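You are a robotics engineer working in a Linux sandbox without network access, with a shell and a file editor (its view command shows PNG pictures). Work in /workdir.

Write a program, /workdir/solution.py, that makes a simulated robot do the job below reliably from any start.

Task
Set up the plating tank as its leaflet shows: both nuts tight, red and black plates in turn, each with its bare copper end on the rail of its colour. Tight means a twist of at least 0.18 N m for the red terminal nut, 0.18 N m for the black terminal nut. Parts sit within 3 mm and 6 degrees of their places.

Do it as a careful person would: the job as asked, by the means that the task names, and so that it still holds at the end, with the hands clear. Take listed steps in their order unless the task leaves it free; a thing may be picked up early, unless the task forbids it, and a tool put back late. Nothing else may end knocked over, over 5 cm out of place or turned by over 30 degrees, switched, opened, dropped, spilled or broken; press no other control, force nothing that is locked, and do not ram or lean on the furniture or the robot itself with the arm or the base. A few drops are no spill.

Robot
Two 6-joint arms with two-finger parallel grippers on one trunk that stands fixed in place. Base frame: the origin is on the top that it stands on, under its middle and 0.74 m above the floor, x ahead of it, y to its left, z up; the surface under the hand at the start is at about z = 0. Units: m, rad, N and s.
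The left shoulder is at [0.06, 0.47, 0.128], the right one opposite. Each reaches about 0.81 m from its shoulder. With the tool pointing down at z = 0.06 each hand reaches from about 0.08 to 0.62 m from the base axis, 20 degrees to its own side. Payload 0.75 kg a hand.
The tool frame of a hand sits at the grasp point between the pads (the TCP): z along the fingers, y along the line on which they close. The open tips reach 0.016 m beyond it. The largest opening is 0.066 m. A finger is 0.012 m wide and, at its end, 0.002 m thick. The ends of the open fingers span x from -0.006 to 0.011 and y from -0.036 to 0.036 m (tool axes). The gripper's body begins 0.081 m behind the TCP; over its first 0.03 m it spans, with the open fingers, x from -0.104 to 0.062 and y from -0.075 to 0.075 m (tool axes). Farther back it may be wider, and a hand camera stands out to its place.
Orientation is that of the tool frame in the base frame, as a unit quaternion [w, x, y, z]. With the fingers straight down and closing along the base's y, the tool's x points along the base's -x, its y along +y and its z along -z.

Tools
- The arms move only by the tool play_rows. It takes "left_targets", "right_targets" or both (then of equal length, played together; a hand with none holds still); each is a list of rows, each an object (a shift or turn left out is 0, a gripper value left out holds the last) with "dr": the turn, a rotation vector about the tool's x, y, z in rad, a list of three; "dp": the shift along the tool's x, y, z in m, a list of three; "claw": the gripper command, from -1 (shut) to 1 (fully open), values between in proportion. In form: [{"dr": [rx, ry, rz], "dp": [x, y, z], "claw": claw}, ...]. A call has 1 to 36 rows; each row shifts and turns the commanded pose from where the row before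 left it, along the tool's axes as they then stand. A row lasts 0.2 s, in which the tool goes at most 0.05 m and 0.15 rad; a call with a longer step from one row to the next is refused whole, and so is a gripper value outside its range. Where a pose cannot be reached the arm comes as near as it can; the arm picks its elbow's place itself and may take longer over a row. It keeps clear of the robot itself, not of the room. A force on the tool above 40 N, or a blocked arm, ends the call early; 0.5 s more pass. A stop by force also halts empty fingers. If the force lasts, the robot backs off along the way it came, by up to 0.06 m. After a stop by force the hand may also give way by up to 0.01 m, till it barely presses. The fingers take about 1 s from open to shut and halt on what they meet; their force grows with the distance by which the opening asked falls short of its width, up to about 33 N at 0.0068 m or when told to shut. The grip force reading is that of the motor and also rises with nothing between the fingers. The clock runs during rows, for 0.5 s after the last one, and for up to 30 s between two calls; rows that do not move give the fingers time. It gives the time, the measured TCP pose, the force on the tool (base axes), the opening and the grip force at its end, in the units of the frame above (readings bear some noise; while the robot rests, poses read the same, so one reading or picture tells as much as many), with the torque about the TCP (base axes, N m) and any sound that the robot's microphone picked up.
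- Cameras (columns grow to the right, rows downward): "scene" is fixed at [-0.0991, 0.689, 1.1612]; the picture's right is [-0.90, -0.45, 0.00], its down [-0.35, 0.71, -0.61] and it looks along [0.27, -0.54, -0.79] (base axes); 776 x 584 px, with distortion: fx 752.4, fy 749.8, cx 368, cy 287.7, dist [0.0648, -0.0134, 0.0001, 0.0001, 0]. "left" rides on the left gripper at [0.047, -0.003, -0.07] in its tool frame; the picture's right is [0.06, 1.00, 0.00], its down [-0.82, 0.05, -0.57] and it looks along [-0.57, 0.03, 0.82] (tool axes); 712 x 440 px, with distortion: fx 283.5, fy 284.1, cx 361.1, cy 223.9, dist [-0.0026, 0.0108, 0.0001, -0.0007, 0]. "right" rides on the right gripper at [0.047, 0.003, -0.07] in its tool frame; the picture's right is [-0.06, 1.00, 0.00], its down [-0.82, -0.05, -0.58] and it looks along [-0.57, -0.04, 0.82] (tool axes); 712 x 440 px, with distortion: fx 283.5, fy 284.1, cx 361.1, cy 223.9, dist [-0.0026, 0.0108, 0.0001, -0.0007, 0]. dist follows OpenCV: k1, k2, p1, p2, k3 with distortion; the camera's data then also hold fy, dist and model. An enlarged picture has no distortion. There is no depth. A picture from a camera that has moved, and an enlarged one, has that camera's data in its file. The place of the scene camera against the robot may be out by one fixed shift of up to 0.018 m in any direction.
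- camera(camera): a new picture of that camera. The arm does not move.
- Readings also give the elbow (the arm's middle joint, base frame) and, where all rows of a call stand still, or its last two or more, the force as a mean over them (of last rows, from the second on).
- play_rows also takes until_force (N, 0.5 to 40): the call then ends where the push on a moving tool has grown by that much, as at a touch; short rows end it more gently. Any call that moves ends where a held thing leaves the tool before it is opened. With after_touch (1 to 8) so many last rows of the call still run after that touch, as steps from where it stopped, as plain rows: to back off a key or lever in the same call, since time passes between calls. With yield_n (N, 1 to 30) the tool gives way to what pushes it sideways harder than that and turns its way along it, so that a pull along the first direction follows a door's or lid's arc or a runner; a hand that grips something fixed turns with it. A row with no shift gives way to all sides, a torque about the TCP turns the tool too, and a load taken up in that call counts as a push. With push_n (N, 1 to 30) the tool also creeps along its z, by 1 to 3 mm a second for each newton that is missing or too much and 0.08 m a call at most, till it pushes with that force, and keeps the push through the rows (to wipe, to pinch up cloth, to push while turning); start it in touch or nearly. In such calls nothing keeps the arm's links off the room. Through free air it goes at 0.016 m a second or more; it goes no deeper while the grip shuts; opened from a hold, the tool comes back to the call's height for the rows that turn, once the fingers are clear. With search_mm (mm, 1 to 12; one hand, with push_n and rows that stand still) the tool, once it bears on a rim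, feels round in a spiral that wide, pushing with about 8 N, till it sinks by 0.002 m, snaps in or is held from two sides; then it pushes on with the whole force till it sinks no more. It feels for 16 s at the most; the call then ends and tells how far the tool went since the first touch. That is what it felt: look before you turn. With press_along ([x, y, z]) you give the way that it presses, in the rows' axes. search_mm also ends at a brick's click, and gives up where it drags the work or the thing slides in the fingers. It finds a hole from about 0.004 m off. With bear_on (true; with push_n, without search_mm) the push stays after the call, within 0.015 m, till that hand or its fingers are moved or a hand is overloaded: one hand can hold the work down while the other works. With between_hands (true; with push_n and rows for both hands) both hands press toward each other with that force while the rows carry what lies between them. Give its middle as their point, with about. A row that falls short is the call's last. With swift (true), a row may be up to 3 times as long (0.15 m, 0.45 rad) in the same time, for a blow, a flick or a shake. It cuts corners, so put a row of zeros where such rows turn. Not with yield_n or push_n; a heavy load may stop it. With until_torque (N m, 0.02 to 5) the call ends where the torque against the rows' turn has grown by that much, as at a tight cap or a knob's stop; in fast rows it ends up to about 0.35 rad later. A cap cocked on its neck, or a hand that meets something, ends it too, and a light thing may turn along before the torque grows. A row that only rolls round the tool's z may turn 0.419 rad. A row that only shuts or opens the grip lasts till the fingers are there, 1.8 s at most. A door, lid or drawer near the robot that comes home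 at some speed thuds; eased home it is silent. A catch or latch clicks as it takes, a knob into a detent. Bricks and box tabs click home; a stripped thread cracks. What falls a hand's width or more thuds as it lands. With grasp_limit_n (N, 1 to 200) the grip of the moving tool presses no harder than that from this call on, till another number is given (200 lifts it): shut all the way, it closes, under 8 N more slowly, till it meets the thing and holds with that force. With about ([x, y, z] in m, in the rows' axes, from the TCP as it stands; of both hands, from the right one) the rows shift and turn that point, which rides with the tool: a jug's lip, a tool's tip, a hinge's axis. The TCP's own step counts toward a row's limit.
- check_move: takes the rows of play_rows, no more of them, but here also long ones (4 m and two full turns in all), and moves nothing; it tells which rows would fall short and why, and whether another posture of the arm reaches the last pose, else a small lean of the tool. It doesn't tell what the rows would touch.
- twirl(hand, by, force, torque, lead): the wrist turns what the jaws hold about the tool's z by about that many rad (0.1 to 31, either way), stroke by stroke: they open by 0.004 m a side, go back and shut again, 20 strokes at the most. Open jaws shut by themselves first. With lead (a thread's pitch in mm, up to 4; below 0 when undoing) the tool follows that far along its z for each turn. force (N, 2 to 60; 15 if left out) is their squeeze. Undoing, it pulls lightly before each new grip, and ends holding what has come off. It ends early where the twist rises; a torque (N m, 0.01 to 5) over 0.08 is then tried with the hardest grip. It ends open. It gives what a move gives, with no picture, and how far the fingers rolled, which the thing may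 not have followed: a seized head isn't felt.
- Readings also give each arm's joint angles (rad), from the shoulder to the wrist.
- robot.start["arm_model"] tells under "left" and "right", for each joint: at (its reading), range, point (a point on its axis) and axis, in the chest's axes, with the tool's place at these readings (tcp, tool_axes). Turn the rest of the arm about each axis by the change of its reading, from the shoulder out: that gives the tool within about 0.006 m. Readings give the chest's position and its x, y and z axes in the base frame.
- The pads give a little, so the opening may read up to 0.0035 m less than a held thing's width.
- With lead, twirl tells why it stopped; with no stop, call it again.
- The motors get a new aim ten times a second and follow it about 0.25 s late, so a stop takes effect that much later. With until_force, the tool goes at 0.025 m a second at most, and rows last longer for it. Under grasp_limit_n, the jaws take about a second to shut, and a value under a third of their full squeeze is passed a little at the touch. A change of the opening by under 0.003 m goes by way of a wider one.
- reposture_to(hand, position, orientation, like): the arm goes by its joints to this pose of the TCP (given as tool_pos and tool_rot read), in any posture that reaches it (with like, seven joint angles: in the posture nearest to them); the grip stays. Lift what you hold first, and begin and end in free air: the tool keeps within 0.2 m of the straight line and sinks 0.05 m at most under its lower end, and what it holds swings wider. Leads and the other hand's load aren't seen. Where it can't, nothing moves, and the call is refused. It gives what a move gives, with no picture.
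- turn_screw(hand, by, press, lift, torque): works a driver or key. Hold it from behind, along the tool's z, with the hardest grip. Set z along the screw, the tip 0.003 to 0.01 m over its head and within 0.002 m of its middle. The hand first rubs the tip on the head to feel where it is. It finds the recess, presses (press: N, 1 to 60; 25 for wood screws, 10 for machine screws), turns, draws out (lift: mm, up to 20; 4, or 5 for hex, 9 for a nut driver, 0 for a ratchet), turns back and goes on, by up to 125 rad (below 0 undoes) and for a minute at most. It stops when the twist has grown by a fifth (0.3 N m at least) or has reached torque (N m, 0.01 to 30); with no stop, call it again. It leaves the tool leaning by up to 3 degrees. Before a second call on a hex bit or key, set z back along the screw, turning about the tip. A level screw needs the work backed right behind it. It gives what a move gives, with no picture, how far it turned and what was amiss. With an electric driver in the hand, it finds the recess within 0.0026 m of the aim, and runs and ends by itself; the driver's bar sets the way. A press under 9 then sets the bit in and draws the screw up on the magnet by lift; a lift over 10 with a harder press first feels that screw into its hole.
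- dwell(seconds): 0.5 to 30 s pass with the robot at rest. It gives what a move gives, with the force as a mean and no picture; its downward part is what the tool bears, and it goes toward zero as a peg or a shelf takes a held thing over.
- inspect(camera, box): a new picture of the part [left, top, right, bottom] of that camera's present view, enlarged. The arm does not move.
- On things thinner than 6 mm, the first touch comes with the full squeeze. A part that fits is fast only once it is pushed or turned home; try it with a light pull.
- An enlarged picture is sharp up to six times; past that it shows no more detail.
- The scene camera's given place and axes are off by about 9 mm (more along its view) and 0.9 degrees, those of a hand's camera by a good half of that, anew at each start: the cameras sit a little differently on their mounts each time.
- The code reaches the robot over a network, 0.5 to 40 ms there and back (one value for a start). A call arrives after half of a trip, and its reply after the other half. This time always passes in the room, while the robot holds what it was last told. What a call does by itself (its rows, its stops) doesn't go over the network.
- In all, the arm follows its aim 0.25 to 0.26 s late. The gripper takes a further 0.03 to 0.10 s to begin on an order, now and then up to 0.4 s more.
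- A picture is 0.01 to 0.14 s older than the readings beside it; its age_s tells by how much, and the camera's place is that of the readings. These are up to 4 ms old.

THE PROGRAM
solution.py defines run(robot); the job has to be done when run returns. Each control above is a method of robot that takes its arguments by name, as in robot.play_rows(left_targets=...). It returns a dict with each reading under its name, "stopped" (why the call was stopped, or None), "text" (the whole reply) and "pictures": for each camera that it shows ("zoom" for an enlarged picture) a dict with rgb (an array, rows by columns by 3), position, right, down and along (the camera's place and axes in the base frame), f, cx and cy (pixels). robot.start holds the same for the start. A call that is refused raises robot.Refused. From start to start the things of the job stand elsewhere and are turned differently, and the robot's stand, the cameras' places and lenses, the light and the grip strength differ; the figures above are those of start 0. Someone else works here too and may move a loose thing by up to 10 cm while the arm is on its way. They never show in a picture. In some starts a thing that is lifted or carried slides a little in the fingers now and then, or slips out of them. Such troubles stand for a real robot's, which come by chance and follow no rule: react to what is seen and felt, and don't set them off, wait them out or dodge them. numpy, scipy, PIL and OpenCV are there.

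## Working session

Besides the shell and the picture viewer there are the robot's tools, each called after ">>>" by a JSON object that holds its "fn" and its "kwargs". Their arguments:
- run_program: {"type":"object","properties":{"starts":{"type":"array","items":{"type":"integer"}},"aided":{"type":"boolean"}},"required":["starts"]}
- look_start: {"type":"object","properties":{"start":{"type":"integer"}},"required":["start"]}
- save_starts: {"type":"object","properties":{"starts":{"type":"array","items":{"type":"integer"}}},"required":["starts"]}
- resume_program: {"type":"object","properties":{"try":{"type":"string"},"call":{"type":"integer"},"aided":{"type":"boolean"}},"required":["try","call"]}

Start 0 reads:
t: 0.0
left_tool_pos: [0.3421, 0.0862, 0.2401]
left_tool_rot: [-0.006, 0.002, 1.0, 0.009]
left_wrist_force: [-0.6, 0.3, -0.1]
left_torque: [-0.01, 0.0, 0.01]
left_gripper_width: 0.066
left_finger_force: 0.0
left_joint angles: [0.937, 0.471, 0.0, 0.859, 0.0, 1.833, 0.93]
left_elbow: [0.1705, 0.3198, 0.3693]
right_tool_pos: [0.3226, -0.1428, 0.2747]
right_tool_rot: [-0.007, -0.003, 1.0, -0.007]
right_wrist_force: [0.3, 0.6, 0.3]
right_torque: [-0.02, 0.02, 0.01]
right_gripper_width: 0.066
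right_finger_force: 0.1
right_joint angles: [0.894, 0.25, 0.0, 1.086, 0.002, 1.827, 0.888]
right_elbow: [0.1437, -0.3669, 0.4044]
chest position: [-0.0001, 0.0001, 0.128]
chest axes: [[1.0, 0.0, 0.0], [0.0, 1.0, 0.0], [0.0, 0.0, 1.0]]
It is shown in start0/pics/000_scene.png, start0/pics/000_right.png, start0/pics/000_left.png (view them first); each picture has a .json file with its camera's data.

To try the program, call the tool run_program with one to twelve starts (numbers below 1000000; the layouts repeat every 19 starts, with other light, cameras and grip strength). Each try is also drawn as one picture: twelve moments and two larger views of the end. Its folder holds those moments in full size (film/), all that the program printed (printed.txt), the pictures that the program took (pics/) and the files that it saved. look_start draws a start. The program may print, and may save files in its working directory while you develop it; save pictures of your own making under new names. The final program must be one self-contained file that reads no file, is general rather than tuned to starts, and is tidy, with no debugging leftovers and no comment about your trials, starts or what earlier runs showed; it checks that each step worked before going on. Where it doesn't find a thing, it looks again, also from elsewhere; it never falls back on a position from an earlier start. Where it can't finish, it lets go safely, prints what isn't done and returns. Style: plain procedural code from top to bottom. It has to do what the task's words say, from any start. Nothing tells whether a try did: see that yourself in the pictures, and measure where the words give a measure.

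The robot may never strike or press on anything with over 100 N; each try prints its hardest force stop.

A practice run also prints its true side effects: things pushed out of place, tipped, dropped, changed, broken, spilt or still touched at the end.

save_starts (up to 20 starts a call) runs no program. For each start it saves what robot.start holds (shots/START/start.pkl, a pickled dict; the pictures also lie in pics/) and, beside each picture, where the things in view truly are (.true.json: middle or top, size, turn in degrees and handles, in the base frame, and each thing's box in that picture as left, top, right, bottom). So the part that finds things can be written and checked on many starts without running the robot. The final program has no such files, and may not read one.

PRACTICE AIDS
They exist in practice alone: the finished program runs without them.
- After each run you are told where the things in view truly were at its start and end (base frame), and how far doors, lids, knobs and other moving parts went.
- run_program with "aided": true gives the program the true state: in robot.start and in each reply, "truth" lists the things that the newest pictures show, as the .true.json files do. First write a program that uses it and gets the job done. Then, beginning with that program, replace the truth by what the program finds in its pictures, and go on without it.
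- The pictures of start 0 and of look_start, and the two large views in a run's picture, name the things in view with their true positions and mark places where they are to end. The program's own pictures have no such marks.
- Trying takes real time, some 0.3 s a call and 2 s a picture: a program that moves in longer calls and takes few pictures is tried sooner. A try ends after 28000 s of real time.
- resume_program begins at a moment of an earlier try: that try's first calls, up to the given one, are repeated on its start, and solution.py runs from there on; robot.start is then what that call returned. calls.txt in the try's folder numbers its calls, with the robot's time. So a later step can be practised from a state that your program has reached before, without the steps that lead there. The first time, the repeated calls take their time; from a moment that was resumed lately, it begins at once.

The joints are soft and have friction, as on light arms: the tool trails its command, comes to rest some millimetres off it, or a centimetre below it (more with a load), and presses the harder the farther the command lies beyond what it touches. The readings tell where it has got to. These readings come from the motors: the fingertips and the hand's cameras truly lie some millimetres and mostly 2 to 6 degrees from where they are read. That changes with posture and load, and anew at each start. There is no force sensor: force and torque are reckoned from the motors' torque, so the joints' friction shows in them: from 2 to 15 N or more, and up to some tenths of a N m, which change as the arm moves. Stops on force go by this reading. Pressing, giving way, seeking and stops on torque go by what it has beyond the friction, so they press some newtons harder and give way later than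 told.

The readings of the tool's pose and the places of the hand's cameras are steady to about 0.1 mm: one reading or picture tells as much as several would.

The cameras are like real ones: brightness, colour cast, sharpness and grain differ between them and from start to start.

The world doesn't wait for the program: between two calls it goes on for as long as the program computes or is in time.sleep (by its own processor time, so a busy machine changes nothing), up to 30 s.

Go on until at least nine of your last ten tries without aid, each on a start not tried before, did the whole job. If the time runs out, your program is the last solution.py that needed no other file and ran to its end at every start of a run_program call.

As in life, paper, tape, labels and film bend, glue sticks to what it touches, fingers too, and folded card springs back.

```bash
cd /workdir; ls -laR . | head -50; cat start0/pics/*.json; nproc; free -g; python3 --version
```

```text
.:
total 16
drwxr-xr-x  4 agent agent 4096 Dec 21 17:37 .
drwxr-xr-x 22 root  root  4096 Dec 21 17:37 ..
drwxr-xr-x  2 agent agent 4096 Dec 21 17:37 pics
drwxr-xr-x  3 agent agent 4096 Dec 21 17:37 start0

./pics:
total 8
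drwxr-xr-x 2 agent agent 4096 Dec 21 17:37 .
drwxr-xr-x 4 agent agent 4096 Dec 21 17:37 ..

./start0:
total 12
drwxr-xr-x 3 agent agent 4096 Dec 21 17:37 .
drwxr-xr-x 4 agent agent 4096 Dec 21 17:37 ..
drwxr-xr-x 2 agent agent 4096 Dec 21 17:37 pics

./start0/pics:
total 1392
drwxr-xr-x 2 agent agent   4096 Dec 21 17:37 .
drwxr-xr-x 3 agent agent   4096 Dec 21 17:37 ..
-rw-r--r-- 1 agent agent    276 Jan  1  1970 000_left.json
-rw-r--r-- 1 agent agent 397915 Jan  1  1970 000_left.png
-rw-r--r-- 1 agent agent    279 Jan  1  1970 000_right.json
-rw-r--r-- 1 agent agent 419091 Jan  1  1970 000_right.png
-rw-r--r-- 1 agent agent    275 Jan  1  1970 000_scene.json
-rw-r--r-- 1 agent agent 579698 Jan  1  1970 000_scene.png
{"position": [0.2958, 0.0831, 0.3109], "right": [-0.0554, 0.9983, 0.017], "down": [0.8242, 0.0361, 0.5652], "along": [0.5637, 0.0453, -0.8247], "f": 283.5, "cx": 361.1, "cy": 223.9, "fy": 284.1, "dist": [-0.0026, 0.0108, 0.0001, -0.0007, 0], "model": "radial", "age_s": 0.117}{"position": [0.2767, -0.1393, 0.3454], "right": [0.0535, 0.9984, -0.016], "down": [0.8247, -0.0351, 0.5646], "along": [0.5631, -0.0434, -0.8252], "f": 283.5, "cx": 361.1, "cy": 223.9, "fy": 284.1, "dist": [-0.0026, 0.0108, 0.0001, -0.0007, 0], "model": "radial", "age_s": 0.106}{"position": [-0.0991, 0.689, 1.1612], "right": [-0.8955, -0.4451, 0.0], "down": [-0.3534, 0.711, -0.608], "along": [0.2706, -0.5444, -0.7939], "f": 752.4, "cx": 368.0, "cy": 287.7, "fy": 749.8, "dist": [0.0648, -0.0134, 0.0001, 0.0001, 0], "model": "radial", "age_s": 0.135}2
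               total        used        free      shared  buff/cache   available
Mem:               3           0           3           0           0           3
Swap:              0           0           0
Python 3.13.15
```

View /workdir/start0/pics/000_scene.png

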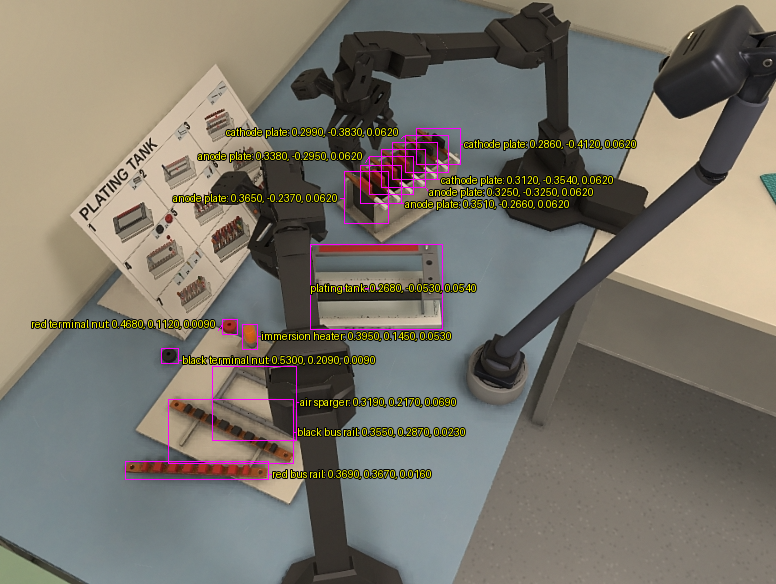

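View /workdir/start0/pics/000_right.png

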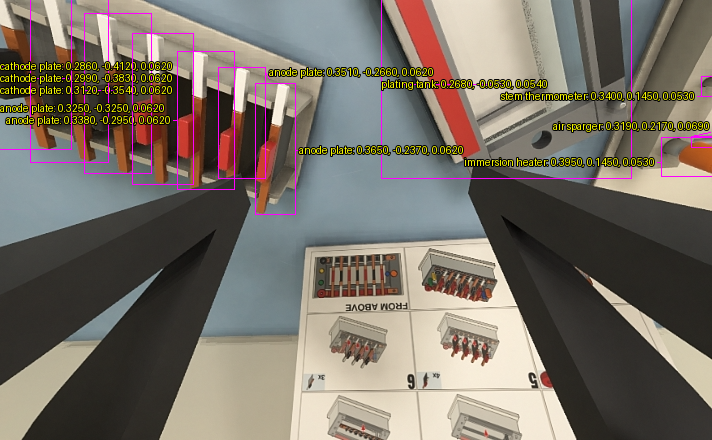

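View /workdir/start0/pics/000_left.png

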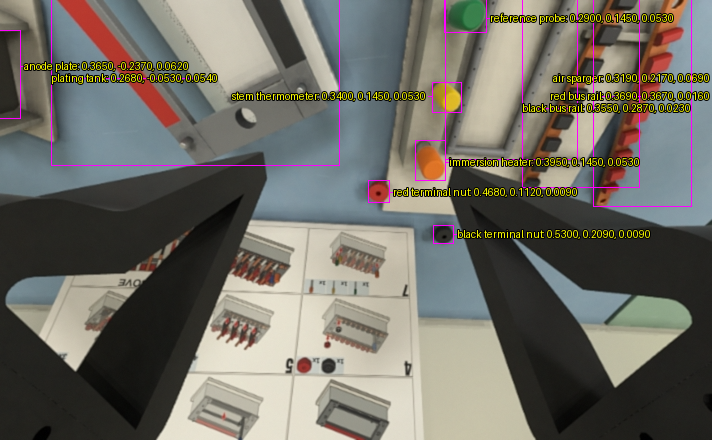

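>>> {"fn": "save_starts", "kwargs": {"starts": [0,1,2,3,4,5,6,7,8,9,10,11,12,13,14,15,16,17,18]}}

```text
shots/0: start.pkl, pics/000_scene.true.json, pics/000_right.true.json, pics/000_left.true.json
shots/1: start.pkl, pics/000_scene.true.json, pics/000_right.true.json, pics/000_left.true.json
shots/2: start.pkl, pics/000_scene.true.json, pics/000_right.true.json, pics/000_left.true.json
shots/3: start.pkl, pics/000_scene.true.json, pics/000_right.true.json, pics/000_left.true.json
shots/4: start.pkl, pics/000_scene.true.json, pics/000_right.true.json, pics/000_left.true.json
shots/5: start.pkl, pics/000_scene.true.json, pics/000_right.true.json, pics/000_left.true.json
shots/6: start.pkl, pics/000_scene.true.json, pics/000_right.true.json, pics/000_left.true.json
shots/7: start.pkl, pics/000_scene.true.json, pics/000_right.true.json, pics/000_left.true.json
shots/8: start.pkl, pics/000_scene.true.json, pics/000_right.true.json, pics/000_left.true.json
shots/9: start.pkl, pics/000_scene.true.json, pics/000_right.true.json, pics/000_left.true.json
shots/10: start.pkl, pics/000_scene.true.json, pics/000_right.true.json, pics/000_left.true.json
shots/11: start.pkl, pics/000_scene.true.json, pics/000_right.true.json, pics/000_left.true.json
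shots/12: start.pkl, pics/000_scene.true.json, pics/000_right.true.json, pics/000_left.true.json
shots/13: start.pkl, pics/000_scene.true.json, pics/000_right.true.json, pics/000_left.true.json
shots/14: start.pkl, pics/000_scene.true.json, pics/000_right.true.json, pics/000_left.true.json
shots/15: start.pkl, pics/000_scene.true.json, pics/000_right.true.json, pics/000_left.true.json
shots/16: start.pkl, pics/000_scene.true.json, pics/000_right.true.json, pics/000_left.true.json
shots/17: start.pkl, pics/000_scene.true.json, pics/000_right.true.json, pics/000_left.true.json
shots/18: start.pkl, pics/000_scene.true.json, pics/000_right.true.json, pics/000_left.true.json
```

>>> {"fn": "look_start", "kwargs": {"start": 1}}

```text
t: 0.0
left_tool_pos: [0.3054, 0.1781, 0.2662]
left_tool_rot: [-0.007, 0.003, 1.0, 0.008]
left_wrist_force: [-0.2, -0.3, 0.6]
left_torque: [0.03, -0.04, 0.02]
left_gripper_width: 0.066
left_finger_force: 0.0
left_joint angles: [0.871, 0.099, 0.0, 1.321, 0.002, 1.744, 0.866]
left_elbow: [0.1174, 0.4014, 0.4207]
right_tool_pos: [0.3387, -0.0927, 0.2402]
right_tool_rot: [-0.006, -0.004, 1.0, -0.008]
right_wrist_force: [-0.4, 0.0, 0.6]
right_torque: [-0.01, -0.02, -0.05]
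right_gripper_width: 0.0661
right_finger_force: 0.0
right_joint angles: [0.934, 0.435, 0.0, 0.918, 0.002, 1.81, 0.925]
right_elbow: [0.1664, -0.3235, 0.3722]
chest position: [-0.0, 0.0, 0.128]
chest axes: [[1.0, 0.0, 0.0], [0.0, 1.0, 0.0], [0.0, 0.0, 1.0]]
pictures: runs/002_start1/pics/000_scene.png, runs/002_start1/pics/000_right.png, runs/002_start1/pics/000_left.png
```

```bash
cd /workdir; ls -R shots/0 runs; cat shots/0/pics/000_scene.true.json; echo; python3 -c "
import pickle,numpy as np
d=pickle.load(open('shots/0/start.pkl','rb'))
for k,v in d.items():
    if k=='pictures':
        for c,p in v.items(): print(c,{a:(b.shape if hasattr(b,'shape') else b) for a,b in p.items()})
    else: print(k,repr(v))
"; pip list 2>/dev/null; which gcc g++ cc clang
```

```text
runs:
002_start1

runs/002_start1:
pics

runs/002_start1/pics:
000_left.json
000_left.png
000_right.json
000_right.png
000_scene.json
000_scene.png

shots/0:
pics
start.pkl

shots/0/pics:
000_left.json
000_left.png
000_left.true.json
000_right.json
000_right.png
000_right.true.json
000_scene.json
000_scene.png
000_scene.true.json
{"time_s": 0.0, "things": [{"name": "plating tank", "centre": [0.268, -0.053, 0.054], "size": [0.26, 0.124, 0.108], "yaw": -153.0, "tilt": 0, "foot_top_z": [0.0, 0.108], "box": [310, 244, 442, 329]}, {"name": "air sparger", "centre": [0.319, 0.217, 0.069], "size": [0.188, 0.074, 0.122], "yaw": 0.0, "tilt": 0, "foot_top_z": [0.008, 0.13], "box": [212, 366, 296, 440]}, {"name": "red bus rail", "centre": [0.369, 0.367, 0.016], "size": [0.228, 0.014, 0.013], "yaw": -159.0, "tilt": 5, "foot_top_z": [0.0, 0.032], "box": [125, 461, 268, 479]}, {"name": "black bus rail", "centre": [0.355, 0.287, 0.023], "size": [0.228, 0.014, 0.013], "yaw": 0.0, "tilt": 0, "foot_top_z": [0.016, 0.029],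 "box": [168, 399, 293, 463]}, {"name": "anode plate", "centre": [0.365, -0.237, 0.062], "size": [0.008, 0.124, 0.096], "yaw": -114.0, "tilt": 0, "foot_top_z": [0.014, 0.11], "box": [344, 171, 388, 223]}, {"name": "cathode plate", "centre": [0.312, -0.354, 0.062], "size": [0.008, 0.124, 0.096], "yaw": -114.0, "tilt": 0, "foot_top_z": [0.014, 0.11], "box": [392, 142, 437, 179]}, {"name": "anode plate", "centre": [0.351, -0.266, 0.062], "size": [0.008, 0.124, 0.096], "yaw": -114.0, "tilt": 0, "foot_top_z": [0.014, 0.11], "box": [360, 165, 401, 203]}, {"name": "cathode plate", "centre": [0.299, -0.383, 0.062], "size": [0.008, 0.124, 0.096], "yaw": -114.0, "tilt": 0, "foot_top_z": [0.014, 0.11], "box": [405, 135, 448, 172]}, {"name": "anode plate", "centre": [0.338, -0.295, 0.062], "size": [0.008, 0.124, 0.096], "yaw": -114.0, "tilt": 0, "foot_top_z": [0.014, 0.11], "box": [369, 156, 413, 194]}, {"name": "cathode plate", "centre": [0.286, -0.412, 0.062], "size": [0.008, 0.124, 0.096], "yaw": -114.0, "tilt": 0, "foot_top_z": [0.014, 0.11], "box": [416, 128, 460, 164]}, {"name": "anode plate", "centre": [0.325, -0.325, 0.062], "size": [0.008, 0.124, 0.096], "yaw": -114.0, "tilt": 0, "foot_top_z": [0.014, 0.11], "box": [381, 149, 425, 187]}, {"name": "immersion heater", "centre": [0.395, 0.145, 0.053], "size": [0.02, 0.02, 0.09], "yaw": -90.0, "tilt": 0, "foot_top_z": [0.008, 0.098], "box": [242, 324, 257, 349]}, {"name": "stem thermometer", "centre": [0.34, 0.145, 0.053], "size": [0.015, 0.015, 0.09], "yaw": -90.0, "tilt": 0, "foot_top_z": [0.008, 0.098]}, {"name": "reference probe", "centre": [0.29, 0.145, 0.053], "size": [0.016, 0.016, 0.09], "yaw": -90.0, "tilt": 0, "foot_top_z": [0.008, 0.098]}, {"name": "red terminal nut", "centre": [0.468, 0.112, 0.009], "size": [0.026,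 0.026, 0.017], "yaw": 66.0, "tilt": 8, "foot_top_z": [-0.002, 0.02], "box": [222, 319, 237, 334]}, {"name": "black terminal nut", "centre": [0.53, 0.209, 0.009], "size": [0.026, 0.026, 0.017], "yaw": -104.0, "tilt": 0, "foot_top_z": [0.0, 0.017], "box": [161, 348, 178, 363]}]}
stopped None
text 't: 0.0\nleft_tool_pos: [0.3421, 0.0862, 0.2401]\nleft_tool_rot: [-0.006, 0.002, 1.0, 0.009]\nleft_wrist_force: [-0.6, 0.3, -0.1]\nleft_torque: [-0.01, 0.0, 0.01]\nleft_gripper_width: 0.066\nleft_finger_force: 0.0\nleft_joint angles: [0.937, 0.471, 0.0, 0.859, 0.0, 1.833, 0.93]\nleft_elbow: [0.1705, 0.3198, 0.3693]\nright_tool_pos: [0.3226, -0.1428, 0.2747]\nright_tool_rot: [-0.007, -0.003, 1.0, -0.007]\nright_wrist_force: [0.3, 0.6, 0.3]\nright_torque: [-0.02, 0.02, 0.01]\nright_gripper_width: 0.066\nright_finger_force: 0.1\nright_joint angles: [0.894, 0.25, 0.0, 1.086, 0.002, 1.827, 0.888]\nright_elbow: [0.1437, -0.3669, 0.4044]\nchest position: [-0.0001, 0.0001, 0.128]\nchest axes: [[1.0, 0.0, 0.0], [0.0, 1.0, 0.0], [0.0, 0.0, 1.0]]'
t 0.0
left_tool_pos [0.3421, 0.0862, 0.2401]
left_tool_rot [-0.006, 0.002, 1.0, 0.009]
left_wrist_force [-0.6, 0.3, -0.1]
left_torque [-0.01, 0.0, 0.01]
left_gripper_width 0.066
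left_finger_force 0.0
left_joint angles [0.937, 0.471, 0.0, 0.859, 0.0, 1.833, 0.93]
left_elbow [0.1705, 0.3198, 0.3693]
right_tool_pos [0.3226, -0.1428, 0.2747]
right_tool_rot [-0.007, -0.003, 1.0, -0.007]
right_wrist_force [0.3, 0.6, 0.3]
right_torque [-0.02, 0.02, 0.01]
right_gripper_width 0.066
right_finger_force 0.1
right_joint angles [0.894, 0.25, 0.0, 1.086, 0.002, 1.827, 0.888]
right_elbow [0.1437, -0.3669, 0.4044]
chest position [-0.0001, 0.0001, 0.128]
chest axes [[1.0, 0.0, 0.0], [0.0, 1.0, 0.0], [0.0, 0.0, 1.0]]
scene {'position': (3,), 'right': (3,), 'down': (3,), 'along': (3,), 'f': 752.4, 'cx': 368.0, 'cy': 287.7, 'fy': 749.8, 'dist': (5,), 'model': 'radial', 'age_s': 0.135, 'rgb': (584, 776, 3)}
right {'position': (3,), 'right': (3,), 'down': (3,), 'along': (3,), 'f': 283.5, 'cx': 361.1, 'cy': 223.9, 'fy': 284.1, 'dist': (5,), 'model': 'radial', 'age_s': 0.106, 'rgb': (440, 712, 3)}
left {'position': (3,), 'right': (3,), 'down': (3,), 'along': (3,), 'f': 283.5, 'cx': 361.1, 'cy': 223.9, 'fy': 284.1, 'dist': (5,), 'model': 'radial', 'age_s': 0.117, 'rgb': (440, 712, 3)}
arm_model {'left': {'at': [0.93654, 0.47106, 0.0, 0.85905, 0.0007, 1.83329, 0.93078], 'range': [[-3.05433, 3.05433], [-1.81514, 1.22173], [0.0, 0.0], [0.03491, 3.10669], [-3.05433, 3.05433], [-1.8326, 2.19911], [-3.05433, 3.05433]], 'point': [[0.06, 0.47, -0.048], [0.06, 0.47, 0.0], [0.06, 0.47, 0.0], [0.1721, 0.3176, 0.2403], [0.2873, 0.1611, 0.288], [0.3448, 0.0829, 0.3118], [0.3434, 0.0847, 0.2071]], 'axis': [[0.0, 0.0, -1.0], [0.8055, 0.5926, 0.0], [0.0, 0.0, 0.0], [0.8055, 0.5926, 0.0], [-0.5755, 0.7823, -0.2382], [0.8056, 0.5925, -0.0006], [0.0135, -0.0174, 0.9998]], 'slides': [False, False, False, False, False, False, False], 'tcp': [0.3422, 0.0863, 0.1121], 'tool_axes': [[-0.9999, 0.005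, 0.0128], [0.0052, 0.9998, 0.0173], [-0.0127, 0.0174, -0.9998]]}, 'right': {'at': [0.89413, 0.24923, 0.0, 1.08525, 0.00175, 1.82736, 0.88855], 'range': [[-3.05433, 3.05433], [-1.81514, 1.22173], [0.0, 0.0], [0.03491, 3.10669], [-3.05433, 3.05433], [-1.8326, 2.19911], [-3.05433, 3.05433]], 'point': [[0.06, -0.47, -0.048], [0.06, -0.47, 0.0], [0.06, -0.47, 0.0], [0.1425, -0.3673, 0.2761], [0.2642, -0.2157, 0.3229], [0.3251, -0.1399, 0.3463], [0.3237, -0.1414, 0.2416]], 'axis': [[0.0, 0.0, 1.0], [-0.7797, 0.6262, 0.0], [0.0, 0.0, 0.0], [-0.7797, 0.6262, 0.0], [0.6088, 0.758, 0.2341], [-0.7799, 0.6259, 0.0016], [-0.014, -0.0149, -0.9998]], 'slides': [False, False, False, False, False, False, False], 'tcp': [0.3224, -0.1429, 0.1466], 'tool_axes': [[-0.9999, -0.0051, 0.0133], [-0.0053, 0.9999, -0.0148], [-0.0132, -0.0149, -0.9998]]}}which: no gcc in (/usr/local/sbin:/usr/local/bin:/usr/sbin:/usr/bin:/sbin:/bin)
which: no g++ in (/usr/local/sbin:/usr/local/bin:/usr/sbin:/usr/bin:/sbin:/bin)
which: no cc in (/usr/local/sbin:/usr/local/bin:/usr/sbin:/usr/bin:/sbin:/bin)
which: no clang in (/usr/local/sbin:/usr/local/bin:/usr/sbin:/usr/bin:/sbin:/bin)
```

View /workdir/runs/002_start1/pics/000_scene.png

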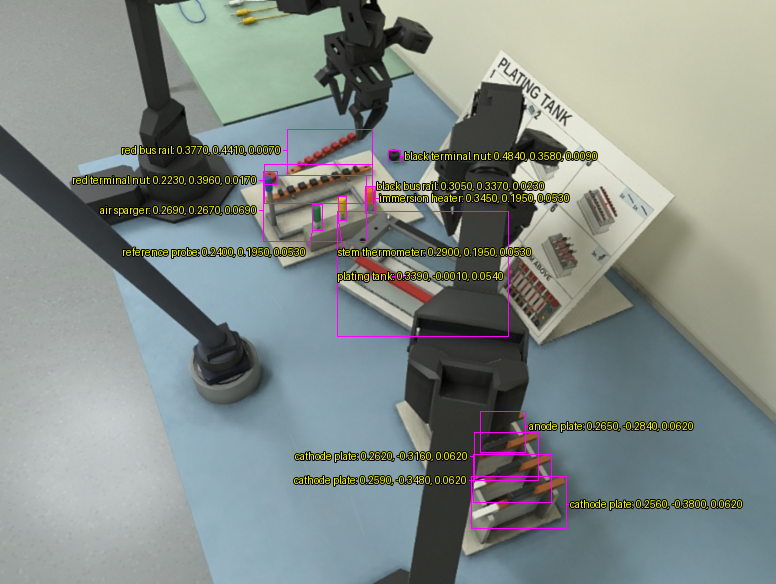

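```bash
cd /workdir; mkdir -p v; python3 -c "
import cv2,numpy as np,json
for g in range(5):
    ims=[]
    for s in range(g*4,g*4+4):
        if s<19:
            im=cv2.imread(f'shots/{s}/pics/000_scene.png'); cv2.putText(im,str(s),(10,30),0,1,(0,0,255),2)
            im=cv2.resize(im,(776,584))
        else: im=np.zeros((584,776,3),np.uint8)
        ims.append(im)
    cv2.imwrite(f'v/ov{g}.png',np.vstack([np.hstack(ims[:2]),np.hstack(ims[2:])]))
for s in range(19):
    print('---',s, json.load(open(f'shots/{s}/pics/000_scene.json'))['position'])
    seen={}
    for c in ['scene','left','right']:
        for t in json.load(open(f'shots/{s}/pics/000_{c}.true.json'))['things']:
            seen[(t['name'],tuple(t['centre']))]=t
    pl=[]
    for k,t in sorted(seen.items()):
        if 'plate' in k[0]: pl.append(t)
        else: print('  ',t['name'],t['centre'],t['yaw'],t['tilt'], t['size'] if s==0 or 'tank' in k[0] else '')
    pl.sort(key=lambda t:t['centre'][1])
    print('   plates',[(t['name'][0],t['yaw']) for t in pl],pl[0]['centre'],pl[-1]['centre'])
"; python3 -c "
import importlib.metadata as m
print([(d.metadata['Name'],d.version) for d in m.distributions()])"
```

```text
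--- 0 [-0.0991, 0.689, 1.1612]
   air sparger [0.319, 0.217, 0.069] 0.0 0 [0.188, 0.074, 0.122]
   black bus rail [0.355, 0.287, 0.023] 0.0 0 [0.228, 0.014, 0.013]
   black terminal nut [0.53, 0.209, 0.009] -104.0 0 [0.026, 0.026, 0.017]
   immersion heater [0.395, 0.145, 0.053] -90.0 0 [0.02, 0.02, 0.09]
   plating tank [0.268, -0.053, 0.054] -153.0 0 [0.26, 0.124, 0.108]
   red bus rail [0.369, 0.367, 0.016] -159.0 5 [0.228, 0.014, 0.013]
   red terminal nut [0.468, 0.112, 0.009] 66.0 8 [0.026, 0.026, 0.017]
   reference probe [0.29, 0.145, 0.053] -90.0 0 [0.016, 0.016, 0.09]
   stem thermometer [0.34, 0.145, 0.053] -90.0 0 [0.015, 0.015, 0.09]
   plates [('c', -114.0), ('c', -114.0), ('c', -114.0), ('a', -114.0), ('a', -114.0), ('a', -114.0), ('a', -114.0)] [0.286, -0.412, 0.062] [0.365, -0.237, 0.062]
--- 1 [-0.0383, -0.5459, 0.8354]
   air sparger [0.269, 0.267, 0.069] 0.0 0 
   black bus rail [0.305, 0.337, 0.023] 0.0 0 
   black terminal nut [0.484, 0.358, 0.009] 95.0 0 
   immersion heater [0.345, 0.195, 0.053] -90.0 0 
   plating tank [0.339, -0.001, 0.054] 115.0 0 [0.26, 0.124, 0.108]
   red bus rail [0.377, 0.441, 0.007] -164.0 0 
   red terminal nut [0.223, 0.396, 0.017] 147.0 0 
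   reference probe [0.24, 0.195, 0.053] -90.0 0 
   stem thermometer [0.29, 0.195, 0.053] -90.0 0 
   plates [('c', -96.0), ('c', -96.0), ('c', -96.0), ('a', -96.0), ('a', -96.0), ('a', -96.0), ('a', -96.0)] [0.256, -0.38, 0.062] [0.275, -0.188, 0.062]
--- 2 [-0.1152, 0.1916, 1.4032]
   air sparger [0.314, 0.302, 0.069] -1.0 0 
   black bus rail [0.35, 0.372, 0.023] -1.0 0 
   black terminal nut [0.54, 0.335, 0.009] 145.0 0 
   immersion heater [0.389, 0.229, 0.053] -91.0 0 
   plating tank [0.363, 0.009, 0.054] -14.0 0 [0.26, 0.124, 0.108]
   red bus rail [0.305, 0.499, 0.007] 8.0 0 
   red terminal nut [0.471, 0.333, 0.017] 71.0 0 
   reference probe [0.284, 0.23, 0.053] -91.0 0 
   stem thermometer [0.334, 0.23, 0.053] -91.0 0 
   plates [('c', -94.0), ('c', -94.0), ('c', -94.0), ('a', -94.0), ('a', -94.0), ('a', -94.0), ('a', -94.0)] [0.294, -0.332, 0.062] [0.309, -0.141, 0.062]
--- 3 [-0.1214, -0.0135, 1.1019]
   air sparger [0.219, 0.267, 0.069] 0.0 0 
   black bus rail [0.304, 0.416, 0.007] -3.0 0 
   black terminal nut [0.127, 0.109, 0.009] -74.0 0 
   immersion heater [0.295, 0.195, 0.053] -90.0 0 
   plating tank [0.238, -0.023, 0.054] -16.0 0 [0.26, 0.124, 0.108]
   red bus rail [0.255, 0.383, 0.023] 0.0 0 
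   red terminal nut [0.339, 0.109, 0.009] -162.0 0 
   reference probe [0.19, 0.195, 0.053] -90.0 0 
   stem thermometer [0.24, 0.195, 0.053] -90.0 0 
   plates [('c', -107.0), ('c', -107.0), ('c', -107.0), ('a', -107.0), ('a', -107.0), ('a', -107.0), ('a', -107.0)] [0.153, -0.372, 0.062] [0.208, -0.188, 0.062]
--- 4 [-0.1916, -0.1117, 1.4526]
   air sparger [0.31, 0.411, 0.069] 2.0 0 
   black bus rail [0.287, 0.597, 0.007] -176.0 0 
   black terminal nut [0.542, 0.452, 0.009] 57.0 0 
   immersion heater [0.389, 0.342, 0.053] -88.0 0 
   plating tank [0.328, 0.19, 0.054] 17.0 0 [0.26, 0.124, 0.108]
   red bus rail [0.459, 0.508, 0.017] 176.0 5 
   red terminal nut [0.227, 0.488, 0.017] -166.0 0 
   reference probe [0.284, 0.338, 0.053] -88.0 0 
   stem thermometer [0.334, 0.34, 0.053] -88.0 0 
   plates [('c', -94.0), ('c', -94.0), ('c', -94.0), ('a', -94.0), ('a', -94.0), ('a', -94.0), ('a', -94.0)] [0.256, -0.234, 0.062] [0.27, -0.043, 0.062]
--- 5 [-0.0952, 0.0057, 1.1505]
   air sparger [0.315, 0.421, 0.069] 6.0 0 
   black bus rail [0.343, 0.494, 0.023] 6.0 0 
   black terminal nut [0.409, 0.192, 0.009] 142.0 0 
   immersion heater [0.398, 0.357, 0.053] -84.0 0 
   plating tank [0.19, 0.135, 0.054] 168.0 0 [0.26, 0.124, 0.108]
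   red bus rail [0.274, 0.581, 0.012] -142.0 5 
   red terminal nut [0.407, 0.104, 0.009] 164.0 0 
   reference probe [0.293, 0.346, 0.053] -84.0 0 
   stem thermometer [0.343, 0.351, 0.053] -84.0 0 
   plates [('c', -101.0), ('c', -101.0), ('c', -101.0), ('a', -101.0), ('a', -101.0), ('a', -101.0), ('a', -101.0)] [0.299, -0.205, 0.062] [0.337, -0.017, 0.062]
--- 6 [-0.1982, -0.4557, 0.7864]
   air sparger [0.318, 0.284, 0.069] 1.0 0 
   black bus rail [0.353, 0.355, 0.023] 1.0 0 
   black terminal nut [0.512, 0.382, 0.013] -89.0 90 
   immersion heater [0.396, 0.214, 0.053] -89.0 0 
   plating tank [0.263, -0.034, 0.054] -179.0 0 [0.26, 0.124, 0.108]
   red bus rail [0.366, 0.477, 0.007] 163.0 0 
   red terminal nut [0.464, 0.208, 0.017] 0.0 0 
   reference probe [0.291, 0.212, 0.053] -89.0 0 
   stem thermometer [0.341, 0.213, 0.053] -89.0 0 
   plates [('c', -76.0), ('c', -76.0), ('c', -76.0), ('a', -76.0), ('a', -76.0), ('a', -76.0), ('a', -76.0)] [0.318, -0.376, 0.062] [0.272, -0.19, 0.062]
--- 7 [0.0212, 0.0346, 1.0993]
   air sparger [0.319, 0.167, 0.069] 0.0 0 
   black bus rail [0.447, 0.108, 0.015] 97.0 0 
   black terminal nut [0.446, -0.117, 0.009] 48.0 0 
   immersion heater [0.395, 0.095, 0.053] -90.0 0 
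   plating tank [0.3, -0.104, 0.054] -88.0 0 [0.26, 0.124, 0.108]
   red bus rail [0.44, 0.316, 0.012] 10.0 11 
   red terminal nut [0.514, 0.254, 0.009] -169.0 0 
   reference probe [0.29, 0.095, 0.053] -90.0 0 
   stem thermometer [0.34, 0.095, 0.053] -90.0 0 
   plates [('c', -89.0), ('c', -89.0), ('c', -89.0), ('a', -89.0), ('a', -89.0), ('a', -89.0), ('a', -89.0)] [0.329, -0.475, 0.062] [0.326, -0.283, 0.062]
--- 8 [-0.1487, 0.0179, 1.0371]
   air sparger [0.27, 0.266, 0.069] -2.0 0 
   black bus rail [0.233, 0.341, 0.021] 5.0 6 
   black terminal nut [0.19, 0.164, 0.011] 66.0 49 
   immersion heater [0.343, 0.191, 0.053] -92.0 0 
   plating tank [0.225, 0.013, 0.054] -9.0 0 [0.26, 0.124, 0.108]
   red bus rail [0.344, 0.451, 0.007] -6.0 0 
   red terminal nut [0.433, 0.348, 0.017] -134.0 0 
   reference probe [0.239, 0.196, 0.053] -92.0 0 
   stem thermometer [0.288, 0.193, 0.053] -92.0 0 
   plates [('c', -78.0), ('c', -78.0), ('c', -78.0), ('a', -78.0), ('a', -78.0), ('a', -78.0), ('a', -78.0)] [0.284, -0.375, 0.062] [0.244, -0.187, 0.062]
--- 9 [0.0602, 0.1592, 1.0988]
   air sparger [0.319, 0.317, 0.069] 0.0 0 
   black bus rail [0.388, 0.409, 0.023] 164.0 0 
   black terminal nut [0.213, 0.158, 0.009] 29.0 0 
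   immersion heater [0.395, 0.245, 0.053] -90.0 0 
   plating tank [0.362, 0.05, 0.054] 105.0 0 [0.26, 0.124, 0.108]
   red bus rail [0.381, 0.492, 0.007] 11.0 0 
   red terminal nut [0.492, 0.068, 0.009] 36.0 0 
   reference probe [0.29, 0.245, 0.053] -90.0 0 
   stem thermometer [0.34, 0.245, 0.053] -90.0 0 
   plates [('c', -85.0), ('c', -85.0), ('c', -85.0), ('a', -85.0), ('a', -85.0), ('a', -85.0), ('a', -85.0)] [0.257, -0.331, 0.062] [0.24, -0.14, 0.062]
--- 10 [0.03, -0.01, 1.0602]
   air sparger [0.319, 0.217, 0.069] 0.0 0 
   black bus rail [0.33, 0.391, 0.007] 176.0 0 
   black terminal nut [0.171, 0.103, 0.009] -15.0 0 
   immersion heater [0.395, 0.145, 0.053] -90.0 0 
   plating tank [0.3, -0.059, 0.054] -160.0 0 [0.26, 0.124, 0.108]
   red bus rail [0.392, 0.328, 0.023] 173.0 0 
   red terminal nut [0.473, 0.038, 0.009] -89.0 0 
   reference probe [0.29, 0.145, 0.053] -90.0 0 
   stem thermometer [0.34, 0.145, 0.053] -90.0 0 
   plates [('c', -89.0), ('c', -89.0), ('c', -89.0), ('a', -89.0), ('a', -89.0), ('a', -89.0), ('a', -89.0)] [0.321, -0.436, 0.062] [0.318, -0.244, 0.062]
--- 11 [-0.2516, 0.1201, 1.4277]
   air sparger [0.265, 0.27, 0.069] -1.0 0 
   black bus rail [0.431, 0.335, 0.017] 0.0 5 
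   black terminal nut [0.391, -0.141, 0.009] -124.0 0 
   immersion heater [0.339, 0.196, 0.053] -91.0 0 
   plating tank [0.244, 0.0, 0.054] -82.0 0 [0.26, 0.124, 0.108]
   red bus rail [0.317, 0.484, 0.011] 81.0 2 
   red terminal nut [0.462, 0.283, 0.013] 89.0 90 
   reference probe [0.235, 0.198, 0.053] -91.0 0 
   stem thermometer [0.285, 0.197, 0.053] -91.0 0 
   plates [('c', -100.0), ('c', -100.0), ('c', -100.0), ('a', -100.0), ('a', -100.0), ('a', -100.0), ('a', -100.0)] [0.239, -0.373, 0.062] [0.272, -0.184, 0.062]
--- 12 [-0.1693, -0.7018, 1.1751]
   air sparger [0.269, 0.217, 0.069] 0.0 0 
   black bus rail [0.305, 0.287, 0.023] 0.0 0 
   black terminal nut [0.146, -0.02, 0.009] -13.0 0 
   immersion heater [0.345, 0.145, 0.053] -90.0 0 
   plating tank [0.264, -0.03, 0.054] -91.0 0 [0.26, 0.124, 0.108]
   red bus rail [0.268, 0.413, 0.012] -116.0 3 
   red terminal nut [0.469, 0.274, 0.009] -125.0 0 
   reference probe [0.24, 0.145, 0.053] -90.0 0 
   stem thermometer [0.29, 0.145, 0.053] -90.0 0 
   plates [('c', -97.0), ('c', -97.0), ('c', -97.0), ('a', -97.0), ('a', -97.0), ('a', -97.0), ('a', -97.0)] [0.288, -0.436, 0.062] [0.311, -0.245, 0.062]
--- 13 [0.0516, 0.055, 1.0991]
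   air sparger [0.319, 0.217, 0.069] 0.0 0 
   black bus rail [0.307, 0.413, 0.007] -165.0 0 
   black terminal nut [0.465, 0.363, 0.009] 76.0 0 
   immersion heater [0.395, 0.145, 0.053] -90.0 0 
   plating tank [0.352, -0.048, 0.054] 163.0 0 [0.26, 0.124, 0.108]
   red bus rail [0.304, 0.329, 0.023] -12.0 0 
   red terminal nut [0.55, 0.252, 0.009] 179.0 0 
   reference probe [0.29, 0.145, 0.053] -90.0 0 
   stem thermometer [0.34, 0.145, 0.053] -90.0 0 
   plates [('c', -120.0), ('c', -120.0), ('c', -120.0), ('a', -120.0), ('a', -120.0), ('a', -120.0), ('a', -120.0)] [0.251, -0.407, 0.062] [0.347, -0.24, 0.062]
--- 14 [-0.0148, 0.1119, 1.0681]
   air sparger [0.269, 0.267, 0.069] 0.0 0 
   black bus rail [0.305, 0.337, 0.023] 0.0 0 
   black terminal nut [0.304, 0.153, 0.009] -174.0 0 
   immersion heater [0.345, 0.195, 0.053] -90.0 0 
   plating tank [0.26, 0.008, 0.054] -154.0 0 [0.26, 0.124, 0.108]
   red bus rail [0.295, 0.456, 0.007] -13.0 0 
   red terminal nut [0.459, 0.288, 0.011] 118.0 47 
   reference probe [0.24, 0.195, 0.053] -90.0 0 
   stem thermometer [0.29, 0.195, 0.053] -90.0 0 
   plates [('c', -84.0), ('c', -84.0), ('c', -84.0), ('a', -84.0), ('a', -84.0), ('a', -84.0), ('a', -84.0)] [0.291, -0.378, 0.062] [0.269, -0.187, 0.062]
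--- 15 [-0.091, -0.0594, 1.3889]
   air sparger [0.233, 0.254, 0.069] -1.0 0 
   black bus rail [0.334, 0.466, 0.007] -160.0 0 
   black terminal nut [0.486, 0.056, 0.009] -91.0 0 
   immersion heater [0.392, 0.18, 0.053] -88.0 0 
   plating tank [0.314, 0.002, 0.054] -164.0 0 [0.26, 0.124, 0.108]
   red bus rail [0.483, 0.345, 0.016] 16.0 5 
   red terminal nut [0.513, 0.237, 0.009] 127.0 0 
   reference probe [0.287, 0.177, 0.053] -88.0 0 
   stem thermometer [0.337, 0.179, 0.053] -88.0 0 
   plates [('c', -102.0), ('c', -102.0), ('c', -102.0), ('a', -102.0), ('a', -102.0), ('a', -102.0), ('a', -102.0)] [0.342, -0.359, 0.062] [0.381, -0.171, 0.062]
--- 16 [-0.1985, -0.4763, 0.8412]
   air sparger [0.264, 0.213, 0.069] 0.0 0 
   black bus rail [0.3, 0.283, 0.023] 0.0 0 
   black terminal nut [0.165, 0.023, 0.009] -93.0 0 
   immersion heater [0.34, 0.141, 0.053] -90.0 0 
   plating tank [0.244, -0.101, 0.054] -167.0 0 [0.26, 0.124, 0.108]
   red bus rail [0.358, 0.417, 0.007] 153.0 0 
   red terminal nut [0.345, 0.068, 0.009] 78.0 0 
   reference probe [0.235, 0.141, 0.053] -90.0 0 
   stem thermometer [0.284, 0.141, 0.053] -90.0 0 
   plates [('c', -88.0), ('c', -88.0), ('c', -88.0), ('a', -88.0), ('a', -88.0), ('a', -88.0), ('a', -88.0)] [0.277, -0.426, 0.062] [0.27, -0.234, 0.062]
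--- 17 [-0.0276, 0.0976, 1.0295]
   air sparger [0.319, 0.167, 0.069] 0.0 0 
   black bus rail [0.353, 0.323, 0.007] -174.0 0 
   black terminal nut [0.491, 0.183, 0.017] 77.0 0 
   immersion heater [0.395, 0.095, 0.053] -90.0 0 
   plating tank [0.326, -0.108, 0.054] 178.0 0 [0.26, 0.124, 0.108]
   red bus rail [0.33, 0.377, 0.007] -1.0 0 
   red terminal nut [0.221, 0.083, 0.017] 101.0 0 
   reference probe [0.29, 0.095, 0.053] -90.0 0 
   stem thermometer [0.34, 0.095, 0.053] -90.0 0 
   plates [('c', -88.0), ('c', -88.0), ('c', -88.0), ('a', -88.0), ('a', -88.0), ('a', -88.0), ('a', -88.0)] [0.35, -0.482, 0.062] [0.343, -0.29, 0.062]
--- 18 [0.0061, -0.128, 1.0323]
   air sparger [0.314, 0.173, 0.069] -1.0 0 
   black bus rail [0.284, -0.021, 0.007] 2.0 0 
   black terminal nut [0.453, 0.145, 0.017] -167.0 0 
   immersion heater [0.389, 0.1, 0.053] -91.0 0 
   plating tank [0.294, -0.12, 0.054] 178.0 0 [0.26, 0.124, 0.108]
   red bus rail [0.351, 0.289, 0.023] -1.0 0 
   red terminal nut [0.514, 0.158, 0.009] -173.0 0 
   reference probe [0.284, 0.102, 0.053] -91.0 0 
   stem thermometer [0.334, 0.101, 0.053] -91.0 0 
   plates [('c', -55.0), ('c', -55.0), ('c', -55.0), ('a', -55.0), ('a', -55.0), ('a', -55.0), ('a', -55.0)] [0.369, -0.47, 0.062] [0.259, -0.313, 0.062]
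[('opencv-python-headless', '4.12.0.88'), ('PyOpenGL', '3.1.10'), ('scipy', '1.16.1'), ('pillow', '12.3.0'), ('fsspec', '2024.12.0'), ('numpy', '2.3.5'), ('absl-py', '2.2.2'), ('glfw', '2.10.0'), ('mujoco', '3.10.0'), ('etils', '1.12.0'), ('typing_extensions', '4.15.0'), ('importlib_resources', '6.4.4'), ('zipp', '3.21.0')]
```

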